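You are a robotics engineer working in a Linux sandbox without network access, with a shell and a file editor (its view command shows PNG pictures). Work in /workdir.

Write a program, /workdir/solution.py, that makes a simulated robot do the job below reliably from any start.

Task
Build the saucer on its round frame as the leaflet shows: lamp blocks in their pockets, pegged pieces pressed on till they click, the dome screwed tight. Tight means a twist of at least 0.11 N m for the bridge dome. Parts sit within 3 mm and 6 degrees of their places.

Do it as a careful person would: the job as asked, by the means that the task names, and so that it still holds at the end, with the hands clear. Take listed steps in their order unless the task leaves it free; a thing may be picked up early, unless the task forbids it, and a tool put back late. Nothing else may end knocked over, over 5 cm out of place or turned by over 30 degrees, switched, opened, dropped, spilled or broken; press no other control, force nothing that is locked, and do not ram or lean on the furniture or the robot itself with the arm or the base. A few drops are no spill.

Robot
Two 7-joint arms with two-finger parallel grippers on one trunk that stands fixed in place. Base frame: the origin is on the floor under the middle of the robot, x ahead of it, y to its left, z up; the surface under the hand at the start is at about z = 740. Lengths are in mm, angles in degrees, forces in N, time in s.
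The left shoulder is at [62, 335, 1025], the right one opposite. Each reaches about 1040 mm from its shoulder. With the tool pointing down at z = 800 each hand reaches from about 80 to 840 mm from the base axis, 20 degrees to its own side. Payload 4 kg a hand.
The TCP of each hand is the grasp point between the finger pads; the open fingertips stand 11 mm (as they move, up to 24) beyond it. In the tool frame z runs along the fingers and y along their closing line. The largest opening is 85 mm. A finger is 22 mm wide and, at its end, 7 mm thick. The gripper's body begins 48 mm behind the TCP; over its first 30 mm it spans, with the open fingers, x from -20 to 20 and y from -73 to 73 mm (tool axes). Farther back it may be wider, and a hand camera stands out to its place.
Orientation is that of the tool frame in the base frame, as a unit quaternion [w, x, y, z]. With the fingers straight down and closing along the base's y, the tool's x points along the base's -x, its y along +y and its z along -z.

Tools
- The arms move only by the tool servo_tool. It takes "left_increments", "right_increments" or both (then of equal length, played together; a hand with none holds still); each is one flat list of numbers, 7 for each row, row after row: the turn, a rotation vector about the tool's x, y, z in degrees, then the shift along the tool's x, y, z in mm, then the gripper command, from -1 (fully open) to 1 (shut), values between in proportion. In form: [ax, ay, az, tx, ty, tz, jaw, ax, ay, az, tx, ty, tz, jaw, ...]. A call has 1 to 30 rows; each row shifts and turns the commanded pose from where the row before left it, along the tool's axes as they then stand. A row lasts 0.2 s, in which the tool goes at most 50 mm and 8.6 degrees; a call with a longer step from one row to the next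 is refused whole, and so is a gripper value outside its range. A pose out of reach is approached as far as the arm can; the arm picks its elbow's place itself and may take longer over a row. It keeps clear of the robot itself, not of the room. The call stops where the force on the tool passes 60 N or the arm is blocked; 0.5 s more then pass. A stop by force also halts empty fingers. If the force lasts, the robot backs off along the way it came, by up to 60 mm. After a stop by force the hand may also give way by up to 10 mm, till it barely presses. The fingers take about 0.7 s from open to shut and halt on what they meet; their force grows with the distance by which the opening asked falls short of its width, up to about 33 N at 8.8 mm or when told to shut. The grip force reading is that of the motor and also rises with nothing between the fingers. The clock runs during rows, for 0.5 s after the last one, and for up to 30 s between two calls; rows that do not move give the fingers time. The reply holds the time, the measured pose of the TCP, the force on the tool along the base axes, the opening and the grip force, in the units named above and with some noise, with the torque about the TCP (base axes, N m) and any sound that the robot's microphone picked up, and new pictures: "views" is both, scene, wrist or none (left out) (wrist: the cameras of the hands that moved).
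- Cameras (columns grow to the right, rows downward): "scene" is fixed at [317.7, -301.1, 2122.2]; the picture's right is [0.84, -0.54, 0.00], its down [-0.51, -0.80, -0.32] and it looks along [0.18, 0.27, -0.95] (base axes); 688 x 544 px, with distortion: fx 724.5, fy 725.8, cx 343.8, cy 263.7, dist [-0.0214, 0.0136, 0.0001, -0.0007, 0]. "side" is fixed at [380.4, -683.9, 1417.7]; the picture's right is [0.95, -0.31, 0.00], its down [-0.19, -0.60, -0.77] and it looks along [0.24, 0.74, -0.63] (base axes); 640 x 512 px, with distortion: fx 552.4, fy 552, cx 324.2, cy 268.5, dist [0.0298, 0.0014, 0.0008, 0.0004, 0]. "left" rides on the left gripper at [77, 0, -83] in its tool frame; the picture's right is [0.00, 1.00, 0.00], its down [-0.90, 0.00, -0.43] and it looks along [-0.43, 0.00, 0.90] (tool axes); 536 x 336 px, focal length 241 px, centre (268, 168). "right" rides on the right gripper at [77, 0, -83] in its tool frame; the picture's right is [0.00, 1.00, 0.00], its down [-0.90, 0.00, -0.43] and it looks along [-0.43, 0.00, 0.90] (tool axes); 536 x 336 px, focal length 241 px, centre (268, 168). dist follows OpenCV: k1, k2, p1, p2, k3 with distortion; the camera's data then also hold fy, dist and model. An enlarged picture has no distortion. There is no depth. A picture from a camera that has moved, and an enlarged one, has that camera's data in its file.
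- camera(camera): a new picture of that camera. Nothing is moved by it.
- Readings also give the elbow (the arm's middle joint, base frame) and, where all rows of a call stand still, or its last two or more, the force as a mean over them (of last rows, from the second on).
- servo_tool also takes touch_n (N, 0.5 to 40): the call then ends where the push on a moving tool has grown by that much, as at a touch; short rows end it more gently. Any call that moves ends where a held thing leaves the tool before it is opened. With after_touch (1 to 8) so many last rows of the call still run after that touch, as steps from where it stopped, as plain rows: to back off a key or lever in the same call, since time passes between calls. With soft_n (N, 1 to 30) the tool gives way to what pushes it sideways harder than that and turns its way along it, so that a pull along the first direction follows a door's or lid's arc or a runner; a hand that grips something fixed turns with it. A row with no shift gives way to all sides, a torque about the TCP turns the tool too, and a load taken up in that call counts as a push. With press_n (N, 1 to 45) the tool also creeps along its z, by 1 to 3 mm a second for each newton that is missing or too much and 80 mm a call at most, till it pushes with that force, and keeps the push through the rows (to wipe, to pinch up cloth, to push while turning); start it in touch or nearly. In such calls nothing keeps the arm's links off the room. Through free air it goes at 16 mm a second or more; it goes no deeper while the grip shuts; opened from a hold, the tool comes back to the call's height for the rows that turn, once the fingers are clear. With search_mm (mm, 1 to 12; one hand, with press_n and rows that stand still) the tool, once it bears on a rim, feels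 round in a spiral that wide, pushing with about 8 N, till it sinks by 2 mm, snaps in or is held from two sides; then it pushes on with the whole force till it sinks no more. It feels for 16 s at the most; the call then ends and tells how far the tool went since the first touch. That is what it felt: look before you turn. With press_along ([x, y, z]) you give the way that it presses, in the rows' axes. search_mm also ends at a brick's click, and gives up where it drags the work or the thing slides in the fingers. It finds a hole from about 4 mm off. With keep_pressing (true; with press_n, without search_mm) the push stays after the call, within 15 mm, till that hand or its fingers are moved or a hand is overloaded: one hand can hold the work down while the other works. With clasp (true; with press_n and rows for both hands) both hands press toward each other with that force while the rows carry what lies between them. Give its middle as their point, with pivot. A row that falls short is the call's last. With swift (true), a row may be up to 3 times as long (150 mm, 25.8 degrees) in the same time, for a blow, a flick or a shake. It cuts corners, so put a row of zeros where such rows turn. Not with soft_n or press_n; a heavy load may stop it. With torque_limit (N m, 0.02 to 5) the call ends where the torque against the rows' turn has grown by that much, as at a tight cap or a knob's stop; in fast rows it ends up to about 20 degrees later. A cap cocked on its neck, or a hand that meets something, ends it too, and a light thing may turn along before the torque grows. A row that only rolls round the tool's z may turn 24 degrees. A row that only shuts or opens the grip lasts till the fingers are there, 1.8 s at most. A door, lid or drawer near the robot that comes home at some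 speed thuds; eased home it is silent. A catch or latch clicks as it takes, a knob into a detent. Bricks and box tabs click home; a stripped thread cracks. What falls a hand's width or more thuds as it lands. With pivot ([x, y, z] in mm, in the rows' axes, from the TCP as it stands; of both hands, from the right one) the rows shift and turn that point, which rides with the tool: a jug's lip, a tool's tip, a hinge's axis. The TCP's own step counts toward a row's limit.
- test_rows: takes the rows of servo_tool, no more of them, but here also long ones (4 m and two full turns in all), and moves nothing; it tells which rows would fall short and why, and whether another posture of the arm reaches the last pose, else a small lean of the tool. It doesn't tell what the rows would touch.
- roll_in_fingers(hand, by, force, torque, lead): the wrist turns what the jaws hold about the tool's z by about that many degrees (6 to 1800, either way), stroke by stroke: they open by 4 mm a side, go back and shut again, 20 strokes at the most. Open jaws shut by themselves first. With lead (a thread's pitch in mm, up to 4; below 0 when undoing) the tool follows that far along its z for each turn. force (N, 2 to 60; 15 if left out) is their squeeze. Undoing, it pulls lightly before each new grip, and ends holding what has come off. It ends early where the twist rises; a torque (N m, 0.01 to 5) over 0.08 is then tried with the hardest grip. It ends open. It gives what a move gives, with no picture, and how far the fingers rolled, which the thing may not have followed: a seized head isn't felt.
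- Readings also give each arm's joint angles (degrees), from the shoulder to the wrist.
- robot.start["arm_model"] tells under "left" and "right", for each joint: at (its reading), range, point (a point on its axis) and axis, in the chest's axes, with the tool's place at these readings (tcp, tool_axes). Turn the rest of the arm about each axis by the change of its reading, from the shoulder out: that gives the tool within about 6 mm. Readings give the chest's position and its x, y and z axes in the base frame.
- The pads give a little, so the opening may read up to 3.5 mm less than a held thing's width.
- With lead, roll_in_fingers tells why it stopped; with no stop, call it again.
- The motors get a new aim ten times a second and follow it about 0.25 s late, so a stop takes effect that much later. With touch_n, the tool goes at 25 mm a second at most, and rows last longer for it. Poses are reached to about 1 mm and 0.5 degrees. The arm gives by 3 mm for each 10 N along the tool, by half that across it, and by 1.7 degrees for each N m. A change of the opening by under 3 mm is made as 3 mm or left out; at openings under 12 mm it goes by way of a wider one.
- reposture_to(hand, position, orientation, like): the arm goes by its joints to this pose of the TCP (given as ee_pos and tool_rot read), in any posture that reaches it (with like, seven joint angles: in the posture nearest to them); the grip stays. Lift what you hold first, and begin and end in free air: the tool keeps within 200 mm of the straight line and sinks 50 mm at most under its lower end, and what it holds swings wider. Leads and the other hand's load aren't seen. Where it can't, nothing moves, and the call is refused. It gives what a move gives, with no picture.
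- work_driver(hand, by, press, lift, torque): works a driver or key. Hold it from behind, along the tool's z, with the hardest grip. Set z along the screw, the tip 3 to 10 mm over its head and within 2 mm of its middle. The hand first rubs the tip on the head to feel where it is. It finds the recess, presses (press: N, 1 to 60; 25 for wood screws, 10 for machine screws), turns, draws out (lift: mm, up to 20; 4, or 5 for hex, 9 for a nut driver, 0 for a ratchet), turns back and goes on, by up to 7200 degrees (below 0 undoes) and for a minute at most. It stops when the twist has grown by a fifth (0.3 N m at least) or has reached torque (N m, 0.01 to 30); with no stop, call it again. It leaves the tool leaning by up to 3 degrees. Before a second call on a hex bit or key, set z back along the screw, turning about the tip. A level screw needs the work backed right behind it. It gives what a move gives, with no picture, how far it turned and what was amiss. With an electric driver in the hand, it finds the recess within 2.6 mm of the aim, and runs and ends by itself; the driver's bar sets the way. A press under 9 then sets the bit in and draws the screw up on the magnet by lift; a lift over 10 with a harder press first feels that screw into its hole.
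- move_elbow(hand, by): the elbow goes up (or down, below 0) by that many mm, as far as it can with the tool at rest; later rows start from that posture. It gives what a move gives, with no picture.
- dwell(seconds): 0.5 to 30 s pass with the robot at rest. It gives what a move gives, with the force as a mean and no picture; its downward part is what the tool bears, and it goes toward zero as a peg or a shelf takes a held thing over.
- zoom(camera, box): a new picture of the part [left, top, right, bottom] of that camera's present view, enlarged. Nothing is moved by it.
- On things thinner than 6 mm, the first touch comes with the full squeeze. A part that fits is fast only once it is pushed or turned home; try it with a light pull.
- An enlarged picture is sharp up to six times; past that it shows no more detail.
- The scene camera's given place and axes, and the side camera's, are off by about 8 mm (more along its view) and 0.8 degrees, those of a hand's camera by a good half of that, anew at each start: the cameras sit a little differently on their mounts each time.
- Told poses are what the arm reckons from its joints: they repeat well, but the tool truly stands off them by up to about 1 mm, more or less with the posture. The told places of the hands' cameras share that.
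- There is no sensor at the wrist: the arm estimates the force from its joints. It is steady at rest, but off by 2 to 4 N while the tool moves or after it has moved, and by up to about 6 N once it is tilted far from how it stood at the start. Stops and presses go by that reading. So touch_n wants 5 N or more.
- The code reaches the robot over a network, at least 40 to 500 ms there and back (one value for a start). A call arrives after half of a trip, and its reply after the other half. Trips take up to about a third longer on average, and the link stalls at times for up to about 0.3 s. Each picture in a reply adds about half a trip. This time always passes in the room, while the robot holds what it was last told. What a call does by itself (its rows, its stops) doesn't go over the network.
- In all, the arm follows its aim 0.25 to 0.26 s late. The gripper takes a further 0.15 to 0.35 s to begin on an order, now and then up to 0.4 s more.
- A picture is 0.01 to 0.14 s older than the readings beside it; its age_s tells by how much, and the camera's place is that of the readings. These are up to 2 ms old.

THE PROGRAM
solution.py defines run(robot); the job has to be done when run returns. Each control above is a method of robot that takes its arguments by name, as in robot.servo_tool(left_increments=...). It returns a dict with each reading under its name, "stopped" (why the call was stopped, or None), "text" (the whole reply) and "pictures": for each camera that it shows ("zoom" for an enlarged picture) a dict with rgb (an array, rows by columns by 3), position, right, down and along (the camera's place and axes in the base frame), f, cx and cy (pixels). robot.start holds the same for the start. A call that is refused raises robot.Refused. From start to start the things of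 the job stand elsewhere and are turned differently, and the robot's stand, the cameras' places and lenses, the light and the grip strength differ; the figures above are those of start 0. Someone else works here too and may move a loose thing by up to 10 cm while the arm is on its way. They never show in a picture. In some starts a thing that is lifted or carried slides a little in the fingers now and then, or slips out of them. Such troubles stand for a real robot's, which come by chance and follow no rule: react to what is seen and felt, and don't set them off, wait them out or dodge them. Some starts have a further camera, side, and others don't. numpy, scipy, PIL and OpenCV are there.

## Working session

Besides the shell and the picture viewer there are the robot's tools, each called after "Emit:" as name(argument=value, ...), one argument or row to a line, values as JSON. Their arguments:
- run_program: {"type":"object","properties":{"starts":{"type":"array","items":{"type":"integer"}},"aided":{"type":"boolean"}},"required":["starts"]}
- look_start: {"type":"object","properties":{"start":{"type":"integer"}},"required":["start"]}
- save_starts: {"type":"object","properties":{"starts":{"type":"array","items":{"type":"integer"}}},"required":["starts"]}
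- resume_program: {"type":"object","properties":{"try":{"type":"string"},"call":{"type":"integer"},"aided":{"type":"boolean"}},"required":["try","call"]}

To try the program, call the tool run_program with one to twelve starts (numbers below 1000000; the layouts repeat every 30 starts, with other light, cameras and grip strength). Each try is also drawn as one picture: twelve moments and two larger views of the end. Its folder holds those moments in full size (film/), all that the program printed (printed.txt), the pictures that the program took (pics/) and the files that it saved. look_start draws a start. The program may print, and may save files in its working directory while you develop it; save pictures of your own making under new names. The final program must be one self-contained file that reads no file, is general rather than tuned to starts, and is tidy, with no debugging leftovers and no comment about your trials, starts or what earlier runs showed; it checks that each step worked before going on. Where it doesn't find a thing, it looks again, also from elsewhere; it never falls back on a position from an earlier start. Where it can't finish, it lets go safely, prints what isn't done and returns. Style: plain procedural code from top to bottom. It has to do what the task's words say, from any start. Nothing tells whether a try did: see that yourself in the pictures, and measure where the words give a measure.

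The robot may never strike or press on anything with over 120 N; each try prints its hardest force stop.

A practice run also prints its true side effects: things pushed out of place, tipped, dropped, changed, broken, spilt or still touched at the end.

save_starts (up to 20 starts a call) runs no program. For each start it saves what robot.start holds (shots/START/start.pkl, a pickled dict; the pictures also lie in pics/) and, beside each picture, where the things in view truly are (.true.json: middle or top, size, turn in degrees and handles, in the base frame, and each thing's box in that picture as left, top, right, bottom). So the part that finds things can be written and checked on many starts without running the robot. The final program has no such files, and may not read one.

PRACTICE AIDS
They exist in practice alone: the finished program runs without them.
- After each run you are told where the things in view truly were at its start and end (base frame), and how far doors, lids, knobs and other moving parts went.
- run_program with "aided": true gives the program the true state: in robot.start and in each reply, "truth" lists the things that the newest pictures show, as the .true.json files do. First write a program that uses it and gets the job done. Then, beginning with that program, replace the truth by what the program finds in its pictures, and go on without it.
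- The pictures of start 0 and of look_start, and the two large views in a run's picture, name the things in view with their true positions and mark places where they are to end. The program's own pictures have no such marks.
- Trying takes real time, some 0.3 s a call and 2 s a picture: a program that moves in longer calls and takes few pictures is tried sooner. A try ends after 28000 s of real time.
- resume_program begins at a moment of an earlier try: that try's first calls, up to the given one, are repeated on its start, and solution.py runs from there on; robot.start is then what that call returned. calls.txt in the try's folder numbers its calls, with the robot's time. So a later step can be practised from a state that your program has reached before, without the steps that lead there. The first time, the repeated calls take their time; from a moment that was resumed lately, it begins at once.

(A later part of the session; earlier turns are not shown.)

```bash
cd /workdir && cat src/65_search.py
```

```text
# ---------------------------------------------------------------- finding a solid in pictures

def tints(rgb):
    rgb = np.log(rgb.astype(np.float32) + 4)
    return np.stack([rgb[..., 0] - rgb[..., 1], rgb[..., 2] - rgb[..., 1], np.log(np.exp(rgb).mean(-1))], -1)


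def colour_cast(views):
    """How far a camera's tints are off, judged by the mat."""
    pixels = np.concatenate([tints(view["rgb"][::4, ::4]).reshape(-1, 3) for view in views])[:, :2]
    return np.median(pixels[pixels[:, 0] < -0.22], 0) - TINTS["mat"][:2]


def true_tints(view, rgb):
    """Tints without the camera's cast, and brightness against that of the mat."""
    if "cast" not in view:
        pixels = tints(view["rgb"][::4, ::4]).reshape(-1, 3) - [*S["cast"][view["hand"]], 0]
        shades = np.where(pixels[:, 0] < -0.22, 0, np.where(pixels[:, 1] < -0.25, 0.33, 0.5))
        mat = pixels[:, 0] < -0.22
        lit = mat if mat.mean() > 0.1 else pixels[:, 2] > np.median(pixels[:, 2]) - 0.5
        view["cast"] = np.array([*S["cast"][view["hand"]], np.median((pixels[:, 2] - shades)[lit])], np.float32)
    return tints(rgb) - view["cast"]


def likeness(values, colour):
    """How well tints agree with a colour, from 0 to 1."""
    a, b, spread_a, spread_b, dark, bright = TINTS[colour]
    off = np.maximum(dark - values[..., 2], 0) + np.maximum(values[..., 2] - bright, 0)
    return np.exp(-np.hypot((values[..., 0] - a) / spread_a, (values[..., 1] - b) / spread_b) ** 3 - (off / 0.2) ** 2)


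def ground(view, pixels, z):
    """Where the rays of pixels meet a level plane."""
    camera = camera_pose(view)
    pixels = np.asarray(pixels, float)
    rays = np.concatenate([(pixels - view["centre"]) / view["f"], 1 + 0 * pixels[..., :1]], -1) @ camera[:3, :3].T
    return camera[:3, 3] + rays * (camera[2, 3] - z) / np.maximum(-rays[..., 2:], 0.5)


def level_view(view, grid, cell):
    """The true tints that a picture shows on a grid of points, its colours there, and where it shows them."""
    pixels = project(view, grid).astype(np.float32)
    size = np.linalg.norm(camera_pose(view)[2, 3] - grid[0, 0, 2]) / view["f"]
    level = int(np.clip(np.log2(cell / size), 0, 3))
    rgb = cv2.remap(smoothed(view, level), pixels / 2 ** level, None, cv2.INTER_LINEAR, borderMode=cv2.BORDER_REPLICATE)
    return true_tints(view, rgb), rgb, ((pixels > 1) & (pixels < np.array(view["rgb"].shape[1::-1]) - 2)).all(-1)


def level_grid(low, high, cell, z):
    x, y = np.meshgrid(np.arange(low[0], high[0], cell), np.arange(low[1], high[1], cell), indexing="ij")
    return np.stack([x, y, z + 0 * x], -1)


def covered(view, grid, points):
    """Where a thing, given by some points, and a margin around it hide a level grid from a camera."""
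    eye, corner = camera_pose(view)[:3, 3], grid[0, 0]
    points = points[points[:, 2] < eye[2] - 40]
    cell, mask = grid[1, 0, 0] - corner[0], np.zeros(grid.shape[:2], np.uint8)
    if len(points):
        cells = (eye + (points - eye) * (eye[2] - corner[2]) / (eye[2] - points[:, 2:]) - corner) / cell
        outline = cv2.convexHull(np.round(cells[:, 1::-1]).astype(np.int32))
        cv2.polylines(cv2.fillConvexPoly(mask, outline, 1), [outline], True, 1, int(16 / cell))
    return mask > 0


def plan(view, cell):
    """A picture redrawn as from straight above, with a blurred map of the directions of its edges."""
    if cell not in view.setdefault("plans", {}):
        corners = ground(view, [[0, 0], [WIDTH, 0], [0, HEIGHT], [WIDTH, HEIGHT]], S["table"] + 20)
        grid = level_grid(corners.min(0), corners.max(0), cell, S["table"] + 20)
        values, rgb, shown = level_view(view, grid, cell)
        shown &= ~covered(view, grid, S["leaflet"])
        gx, gy = (cv2.Sobel(rgb, -1, *order) / 8 for order in ((0, 1), (1, 0)))
        xx, yy, xy = (gx * gx).sum(2), (gy * gy).sum(2), (gx * gy).sum(2)
        field = np.stack([yy - xx, -2 * xy], -1) * (shown / (xx + yy + 15 ** 2))[..., None]
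        view["plans"][cell] = {"corner": grid[0, 0].copy(), "tints": values, "shown": shown,
                               "field": 1.5 * cv2.GaussianBlur(field.astype(np.float32), (0, 0), 1.0)}
    return view["plans"][cell]


def upper_spots(solid, pose, sees):
    """The spots of a solid that face up and are seen, by their colours."""
    solid = as_seen(solid, pose, 1e6 * UP)
    points, normals = apply(pose, solid["spots"][:, 0]), solid["spots"][:, 1] @ pose[:3, :3].T
    keep = normals[:, 2] > 0.6
    keep[keep] = sees(points[keep], normals[keep])
    groups = {COLOURS[c]: points[keep & (solid["colours"] == c)] for c in np.unique(solid["colours"][keep])}
    return {colour: group[::len(group) // 40 + 1] for colour, group in groups.items() if len(group) > 2}


def template(solid, lie):
    """What a solid that lies a certain way shows from straight above."""
    pose = lie @ shift(-solid["centre"])

    def sees(points, normals):
        return ~behind(solid, pose, points + 0.7 * normals + 0.5 * UP, 1e4 * UP)

    points, stretches, normals, clear = facing_edges(solid, pose, 1e4 * UP)
    keep = evenly((clear > 0.6) & sees(points, normals), stretches, 30 + 2 * solid["size"])
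    return {"pose": pose, "edges": points[keep], "angles": np.degrees(np.arctan2(*stretches[keep, 1::-1].T)),
            "spots": upper_spots(solid, pose, sees), "top": points[keep, 2].mean(),
            "foot": apply(pose, solid["points"])[:, 2].min()}


def possible_lies(name):
    """The ways that a thing may lie, as turns from upright.  One that has fallen may be on its side or its back."""
    if name == "lamp":
        return [turn([0, pitch, 0]) @ turn([roll, 0, 0])
                for roll, pitch in ((0, 0), (45, 0), (90, 0), (0, 38), (90, 38), (0, 90))]
    if name == "wedge":
        sides = [turn([side * roll, 0, 0]) @ yaw(-side * 11.5) for side in (1, -1) for roll in (45, 90, 125, 155)]
        return [np.eye(4), turn([180, 0, 0])] + sides
    leans = {"beacon": [45, 90], "dome": [18, 33], "tower": [16], "board": [28, 48]}.get(name, [])
    if name in S["dropped"]:
        leans = leans + [90, 150, 180]
    return [np.eye(4)] + [turn(polar(lean, axis)) for lean in leans
                          for axis in ([90] if name in ROUND or lean == 180 else range(0, 360, 90))]


def guesses(name, view, allowed):
    """Rough poses of a thing in one picture, each with a score.  allowed tells where its middle may be."""
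    solid = S["solids"][name]
    cell = 1.0 if solid["size"] < 25 else 2.0 if solid["size"] < 100 else 2.5
    flat, eye, found = plan(view, cell), camera_pose(view)[:3, 3], []
    if "templates" not in solid:
        solid["templates"] = [template(solid, lie) for lie in possible_lies(name)]
    colours = {colour: (likeness(flat["tints"], colour) * flat["shown"]).astype(np.float32)
               for colour in {colour for shape in solid["templates"] for colour in shape["spots"]}}
    grid = flat["corner"] + np.pad(cell * np.indices(flat["shown"].shape).transpose(1, 2, 0), [(0, 0), (0, 0), (0, 1)])
    for shape in solid["templates"]:
        scale = (eye[2] - S["table"] - 20) / (eye[2] - S["table"] - 8 - shape["top"] + shape["foot"]) / cell
        likely = flat["shown"].copy()
        for colour, spots in shape["spots"].items():
            width = 2 * int(scale * np.hypot(*spots[:, :2].T).max()) + 3
            wanted = 0.25 * min(solid["areas"][colour] * scale ** 2, 0.5 * width ** 2)
            if name != "frame" or colour == "grey":
                likely &= cv2.boxFilter(colours[colour], -1, (width, width), normalize=False) > wanted
        cells = np.argwhere(likely)[allowed(grid[likely])]
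        stride = int(np.sqrt(len(cells) / 1500)) + 1
        cells = cells[(cells % stride == 0).all(1)]
        if not len(cells):
            continue
        rim = int(scale * solid["size"]) + 2
        rows = flat["shown"].shape[1] + 2 * rim
        starts = (cells + rim) @ [rows, 1]
        field = np.pad(flat["field"][..., 0] + 1j * flat["field"][..., 1], rim).ravel()
        maps = {colour: np.pad(colours[colour], rim).ravel() for colour in shape["spots"]}
        angles = np.arange(0, 360, min(12, 200 * cell / solid["size"]))
        angles = angles[:1] if name in ROUND and abs(shape["pose"][2, 2]) > 0.999 else angles
        scores = np.zeros((len(angles), len(cells)))
        for i, angle in enumerate(angles):
            def places(points):
                return starts[:, None] + np.round(scale * apply(yaw(angle), points)[:, :2]).astype(int) @ [rows, 1]

            wave = np.exp(-2j * np.radians(shape["angles"] + angle)).astype(np.complex64)
            scores[i] = (field[places(shape["edges"])] @ wave).real / len(wave)
            scores[i] += np.mean([maps[colour][places(spots)].mean(1) for colour, spots in shape["spots"].items()], 0)
        for _ in range(8 if name == "lamp" else 2):
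            i, k = np.unravel_index(np.argmax(scores), scores.shape)
            pose = stood(solid, yaw(angles[i]) @ shape["pose"], shape["top"], eye, grid[tuple(cells[k])])
            found.append((scores[i, k], pose))
            near = np.hypot(*(cells - cells[k]).T) * cell < 0.6 * solid["size"]
            scores[np.ix_(np.abs(wrap(angles - np.array(angles[i]))) < (999 if name == "lamp" else 40), near)] = 0
    return found


def support(points):
    """The height of the mat or the table under points."""
    return S["table"] + MAT * on_mat(points)


def over_frame(points):
    """How high the frame, as far as it is built, stands over the mat under points."""
    solid = S["solids"]["frame"]
    return np.maximum(solid["top"][cells_of(solid, apply(inv(S["frame"]), points))], 0) if "frame" in S else 0.0


def stood(solid, pose, top, eye, through):
    """Stands a centred solid on what is under it so that its top, seen from the eye, shows at a given point."""
    position = through
    for _ in range(2):
        points = apply(shift(*position[:2], 0) @ pose, solid["points"][::5])
        low = points[:, 2] < points[:, 2].min() + 3
        raised = 0 if solid is S["solids"]["frame"] else np.percentile(over_frame(points[low]), 80)
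        z = support(points[low]).mean() + raised - points[:, 2].min()
        position = eye + (through - eye) * (z + top - eye[2]) / (through[2] - eye[2]) - top * UP
    return shift(position) @ pose


def colours_met(solid, pose, views, others=()):
    """How well the pictures show a solid's colours where they belong, from 0 to 1."""
    shares = {}
    for view in views:
        spots = upper_spots(solid, pose, lambda points, normals: in_sight(solid, pose, view, points, normals, others))
        for colour, points in spots.items():
            u, v = np.round(project(view, points)).astype(int).T
            shares.setdefault(colour, []).extend(likeness(true_tints(view, smoothed(view, 0)[v, u]), colour))
    return np.mean([np.mean(share) for share in shares.values()]) if shares else 0.0


def showing(views, solid, pose, most=3):
    """The pictures that show a solid's middle, those from steepest above first."""
    centre, half = apply(pose, solid["centre"]), np.array([WIDTH, HEIGHT]) / 2
    views = [view for view in views if (np.abs(project(view, centre) - half) < half).all()]
    return sorted(views, key=lambda view: unit(centre - camera_pose(view)[:3, 3])[2])[:most]


def mark_showing(name, pose, view):
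    """How squarely a thing's marked end faces a camera, and how clearly the mark shows there."""
    on, beside, way, weights = MARKS[name]
    points, normal = apply(pose, [*on, *beside]), pose[:3, :3] @ way
    if not in_sight(S["solids"][name], pose, view, points, np.tile(normal, (len(points), 1))).all():
        return 0.0, 0.0
    pixels = project(view, points[None]).astype(np.float32)
    values = tints(cv2.remap(smoothed(view, 0), pixels, None, cv2.INTER_LINEAR))[0] @ weights
    facing = unit(camera_pose(view)[:3, 3] - points.mean(0)) @ normal
    return facing, np.median(values[len(on):]) - values[:len(on)].mean()


def right_way_up(name, pose, views):
    """An outline may fit two ways.  The marked end shows its mark in some picture, the other end in none."""
    poses = pose, pose @ about(S["solids"][name]["centre"], [180, 0, 0])
    sights = [(*mark_showing(name, poses[face], view), face) for face in (0, 1) for view in views]
    _, clearness, face = max(sights, key=lambda sight: sight[1] * min(sight[0], 0.4))
    return poses[face if clearness > 0.1 else 1 - max(sights)[2]]


def lookalikes(name, pose):
    """Other poses in which a thing has much the same outline."""
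    if name == "beacon":
        return [about(apply(pose, S["solids"][name]["centre"]), angle * UP) @ pose for angle in (60, 90, 120)]
    return [pose @ yaw(angle) for angle in range(40, 360, 40) if name == "board"]


def levelled(solid, pose, most):
    """A pose set exactly level, where the thing leans only so many degrees and its middle is carried.

    A small thing, whose distance the pictures tell poorly, is also set close on what carries it.
    """
    axis = max((sign * pose[:3, i] for i in range(3) for sign in (1, -1)), key=lambda axis: axis[2])
    points = apply(pose, [solid["centre"], *solid["points"]])
    heights = support(points) + over_frame(points)
    if angle_between(axis, UP) > most or heights[0] < heights.max() and not on_post(points[0]):
        return pose
    pose = about(points[0], unit(np.cross(axis, UP)) * angle_between(axis, UP)) @ pose
    above = apply(pose, solid["points"])[:, 2].min() - heights[0]
    if solid["size"] < 20 and abs(above) < 5.5 and not on_frame(points[0]):
        pose = shift(0, 0, np.clip(above, -1.5, 1.5) - above) @ pose
    return pose


def sunk(solid, pose):
    """The share of a solid that would lie inside the frame."""
    points = apply(pose, solid["points"])
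    heights = over_frame(points)
    return np.mean((heights > 0) & (points[:, 2] < S["frame"][2, 3] + heights - 2))


def refined(name, pose, views, reaches=(6, 4, 3, 2, 1)):
    """How well the pictures agree with a rough pose once it is fitted to them, and that pose."""
    solid = S["solids"][name]
    views = showing(views, solid, pose)
    near_frame = name != "frame" and on_frame(apply(pose, solid["centre"]), 30)
    others = [(S["solids"]["frame"], S["frame"])] if near_frame else []
    scale = np.clip(solid["size"] / 30, 0.6, 1)
    pose, met, _ = fit(solid, pose, views, [scale * reach for reach in reaches], (5, 5, 4, 12, 12, 12), others)
    if name in MARKS and views:
        pose, met, _ = fit(solid, right_way_up(name, pose, views), views, [0.5], others=others)
    return (2 * met + colours_met(solid, pose, views, others)) / 3 - (sunk(solid, pose) if others else 0), pose


def all_lies(name):
    """Turns from upright that cover every way in which a thing may come to rest."""
    step, lies = np.clip(np.degrees(15 / S["solids"][name]["size"]), 15, 25), []
    for pitch in np.linspace(0, 180, int(180 / step) + 1):
        count = 1 if name in ROUND else int(360 / step * np.sin(np.radians(pitch))) + 1
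        lies += [turn([0, pitch, 0]) @ yaw(360 * i / count) for i in range(count)]
    return lies


def plan_reader(view, cell, colours):
    """A function that reads a plan's edges or the likeness of a colour at points of any height."""
    flat, eye = plan(view, cell), camera_pose(view)[:3, 3]
    maps = {colour: (likeness(flat["tints"], colour) * flat["shown"]).astype(np.float32) for colour in colours}
    x, y, z = (eye - flat["corner"]) / cell
    to_cells = np.array([[0, -z, y], [-z, 0, x], [0, 0, 1]]) @ shift(-eye)[:3]
    return lambda what, points: cv2.remap(maps.get(what, flat["field"]), cv2.perspectiveTransform(points, to_cells),
                                          None, cv2.INTER_LINEAR)


def tumbled_guesses(thing, views, reach):
    """Rough poses of a thing near its last place, whichever way up it rests on what is there.  The best come first."""
    solid, centre, found = solid_of(thing), middle(thing), []
    cell = 1.0 if solid["size"] < 25 else 2.0
    places = level_grid(centre - reach, centre + reach, cell + 1, 0.0).reshape(-1, 3)
    places = places[np.hypot(*(places - centre)[:, :2].T) < reach].astype(np.float32)
    around_it = level_grid(centre - 2 * reach - 60, centre + 2 * reach + 60, 2.0, 0.0).reshape(-1, 3)
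    under = relief(np.concatenate([obstacles(thing), around_it + support(around_it)[:, None] * UP]), 4, 1)
    readers = [plan_reader(view, cell, solid["areas"]) for view in views]
    for lie in all_lies(thing["name"]):
        shape, options = template(solid, lie), []
        body = apply(shape["pose"], solid["points"][::len(solid["points"]) // 50])
        for angle in np.arange(0, 360, min(18, 300 * cell / solid["size"])):
            def at_places(points):
                return places[:, None] + apply(yaw(angle), points).astype(np.float32)

            places[:, 2] = (under(at_places(body)) - body[:, 2]).max(1) - cell
            wave = polar(1, 2 * (shape["angles"] + angle))[:, :2].ravel()
            edges = at_places(shape["edges"])
            scores = sum(read("edges", edges).reshape(len(places), -1) @ wave.astype(np.float32) for read in readers)
            scores = scores / len(shape["edges"]) + sum(
                read(colour, at_places(spots[::3])).mean(1) / len(shape["spots"]) / 2
                for colour, spots in shape["spots"].items() for read in readers)
            options.append((scores.max(), shift(places[np.argmax(scores)]) @ yaw(angle) @ shape["pose"]))
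        found += sorted(options, key=lambda option: -option[0])[:3]
    return [pose for _, pose in sorted(found, key=lambda guess: -guess[0])]


def search(name, views, allowed, tries, alike):
    """The poses at which the pictures may show a thing, the best first, each with its agreement.

    So many guesses are tried in all, and so many at one place.
    """
    solid, places, found = S["solids"][name], [], []
    for score, pose in sorted((g for view in views for g in guesses(name, view, allowed)), key=lambda guess: -guess[0]):
        place = apply(pose, solid["centre"])
        near = sum(np.hypot(*(place - other)[:2]) < 0.8 * solid["size"] for other in places)
        if score > 0.45 and len(places) < tries and near < alike:
            places.append(place)
            found.append(refined(name, pose, views))
    found = [(score, pose) for score, pose in found if allowed(apply(pose, [solid["centre"]]))[0]]
    return sorted(found, key=lambda entry: -entry[0])
```

```bash
cd /workdir && cat dev/flip.py dev/cfg_flip.py dev/drop.py dev/cfg_drop.py dev/hooks.py; cat dev/ed.py; ls runs | tail -30
```

```text
# stress test: lays things down the wrong way up before their step
import random
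_install = install
FLIPPED = set()
def lay(thing, lie):
    name = thing["name"]; points = obstacles(thing)
    goals, grips = spot_goals(thing, [(turn(lie), 0)]), seating_grips(name) + holding_grips(name)
    way = best_way(thing, grips, goals, 3)
    if way: return [way]
    below = sorted((g for g in grips if (turn(lie) @ g["pose"])[2, 2] < -0.9), key=lambda g: g["cost"])[:90]
    gives = (w for w in pick_options(thing, grips) if can_pick(thing, w, points))
    for give in itertools.islice(gives, 60):
        giver = apply(give["pose"], np.concatenate([hand_points(give["width"]), hand_points(give["width"] + 12)]))
        takes = ({**g, "hand": other_hand(give["hand"]), "opening": g["width"] + 14} for g in below)
        for take in itertools.islice((w for w in takes if clearance(w["pose"], w["opening"], giver) > 5 and clearance(w["pose"], w["opening"], solid_of(thing)["points"]) > 1.5), 8):
            if can_put(take, goals, points, 3):
                give["goal"] = meeting_pose(thing, give, take)
                if give["goal"] is not None: return [give, take]
def install(step):
    global detour
    k, name = ndone(), step["name"]
    if k not in FLIPPED and k in LIES:
        FLIPPED.add(k)
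        rng = random.Random(int(S["reply"]["time"] * 10))
        lie = rng.choice(LIES[k]); keepd = detour
        try:
            thing = locate(name)
            ways = lay(thing, [*lie, 0])
            print("FLIP", name, lie, ways and len(ways), quiet=True)
            if ways:
                detour = lambda t: ways
                rearrange(thing)
                S["dropped"].add(name); solid_of(thing).pop("templates", None)
                if rng.random() < 0.6: forget(thing)
                else: thing.update(fallen=True, pose=shift(middle(thing) + [20, -15, 0] - solid_of(thing)["centre"]))
                print("FLIPPED", S["reply"]["time"], quiet=True)
        except Failed as e:
            print("FLIP FAILED", e); let_go()
        finally:
            detour = keepd
    _install(step)
LIES = {6: [(180, 0), (0, 180), (0, 150)], 7: [(0, -173)], 13: [(180, 0), (180, 0), (0, 90)], 16: [(180, 0), (0, 170)], 17: [(0, 180), (0, 180), (0, 90)], 18: [(0, 180), (0, 180), (0, 90)], 19: [(0, 180), (0, 180), (0, 90)]}

# stress test: lets go of the thing once per step somewhere on its way
import random
_send, _carry = send, carry
DROP = {"armed": False, "seen": set()}
def carry(thing, goal):
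    k = ndone()
    if k not in DROP["seen"] and on_frame(apply(goal, solid_of(thing)["centre"])) and WANT(k, thing["name"]):
        DROP["seen"].add(k)
        rng = random.Random(int(S["reply"]["time"] * 10) + SEED)
        DROP.update(armed=True, radius=rng.choice([rng.uniform(0, 150), rng.uniform(60, 200)]), goal=apply(goal, solid_of(thing)["centre"]))
    try:
        _carry(thing, goal)
    finally:
        DROP["armed"] = False
def send(hand, rows, **options):
    thing = S["held"]
    if DROP["armed"] and thing:
        T = S["aim"][hand]
        for k, row in enumerate(rows):
            T = T @ placed(turn(row[:3]), row[3:])
            p = apply(T @ thing["held"], solid_of(thing)["centre"])
            if np.hypot(*(p - S["frame"][:3, 3])[:2]) < DROP["radius"] or np.linalg.norm(p - DROP["goal"]) < 3:
                DROP["armed"] = False
                first = max(k - 25, 0)
                if first: _send(hand, rows[:first], **options)
                wide = 1 - (thing["width"] + 12) / 42.5
                flat = [float(v) for r in rows[first:k] for v in (*r, 1.0)] + [float(v) for r in (rows[k:k + 3] + still(3))[:3] for v in (*r, wide)]
                call("servo_tool", **{hand + "_increments": flat}, views="none")
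                send_still = _send(hand, still(6))
                print("DROPPED", thing["name"], np.round(apply(tool(hand) @ thing["held"], solid_of(thing)["centre"]) - S["frame"][:3, 3]).tolist(), quiet=True)
                S["reply"]["stopped"] = send_still["stopped"] = "the held thing left the tool"
                return send_still
    return _send(hand, rows, **options)
SEED = 0
def WANT(k, name): return k not in (1, 2, 4, 8, 9, 10)

import pickle, time, os
DEBUG = []; CALLS = [0]; T0 = time.process_time()
def strip(x):
    if isinstance(x, dict): return {k: strip(v) for k, v in x.items() if k not in ("levels", "plans", "cast") or "rgb" not in x}
    if isinstance(x, (list, tuple)): return type(x)(strip(v) for v in x)
    return x
def state(): return strip({k: v for k, v in S.items() if k not in ("robot", "solids", "pieces", "reply")})
def keep(*a):
    with open('debug.pkl', 'ab') as f: pickle.dump(strip(a) + ({'done': ndone(), 'mount': S['mount']},), f)
def note(*a):
    print("   ", *[np.round(x, 2).tolist() if isinstance(x, (np.ndarray, float)) else x for x in a], flush=True, quiet=True)
import builtins
def print(*a, quiet=False, **k):
    if not quiet or 'NOTES' in globals(): builtins.print(*a, **k)
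    if 'NOTES' not in globals():
        with open('notes.txt', 'a') as f: builtins.print(*a, file=f)
def log(name, arguments, reply):
    for l in reply["text"].splitlines():
        if l.startswith('heard') and 'snap' not in l: note('!!', name, l)
    if name in ('reposture_to',): note(name, arguments.get('hand'))
    if 'left_elbow' in reply:
        with open('elbows.txt', 'a') as f: builtins.print(reply['time'], name, reply['left_elbow'], reply['right_elbow'], reply['left_joint angles'], reply['right_joint angles'], file=f)
    if reply['stopped'] and not ('touch_n' in arguments or 'press_n' in arguments): note('!! stopped', name, reply['stopped'])
def ndone(): return sum(x['done'] for x in S['steps'])
LAST=[None]
def checkpoint(step):
    if step is LAST[0]: return
    LAST[0]=step
    print(ndone(), step['name'], 't', S['reply']['time'], 'cpu', round(time.process_time() - T0), flush=True, quiet=True)
    pickle.dump({**state(), 'time': S['reply']['time']}, open('cp%02d.pkl' % ndone(), 'wb'))
    pickle.dump(state(), open('state.pkl', 'wb'))
def restore(path):
    S['dropped']=set(); S.update(pickle.load(open(path, 'rb'))); make_solids()
    if 'done' in S:
        S['steps']=steps()
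        for x in S['steps'][:len(S.pop('done'))]: x['done']=True
    mark(S['steps'][0], S['steps'][0]['done'])
def finale(): pass
import os; os.chdir('/workdir')
def sub(f,a,b):
    s=open(f).read(); assert s.count(a)==1,(f,s.count(a),a); open(f,'w').write(s.replace(a,b))
def func(f,name,new):
    import re
    s=open(f).read(); a=s.index('def %s('%name); m=re.search(r'\n\n\n(?=\S)',s[a:]); b=a+m.start()+1 if m else len(s)
    open(f,'w').write(s[:a]+new.strip('\n')+'\n'+s[b:]) if new.strip() else open(f,'w').write(s[:a]+s[b+2:])
027_start366
027_start398
027_start432
027_start464
027_start497
027_start529
027_start561
027_start592
027_start623
027_start655
028_start366
029_start464
030_start716
030_start747
030_start778
030_start809
030_start816
030_start842
030_start887
030_start911
031_start0
031_start17
031_start887
031_start911
032_start887
033_start887
034_start0
034_start17
034_start887
034_start911
```

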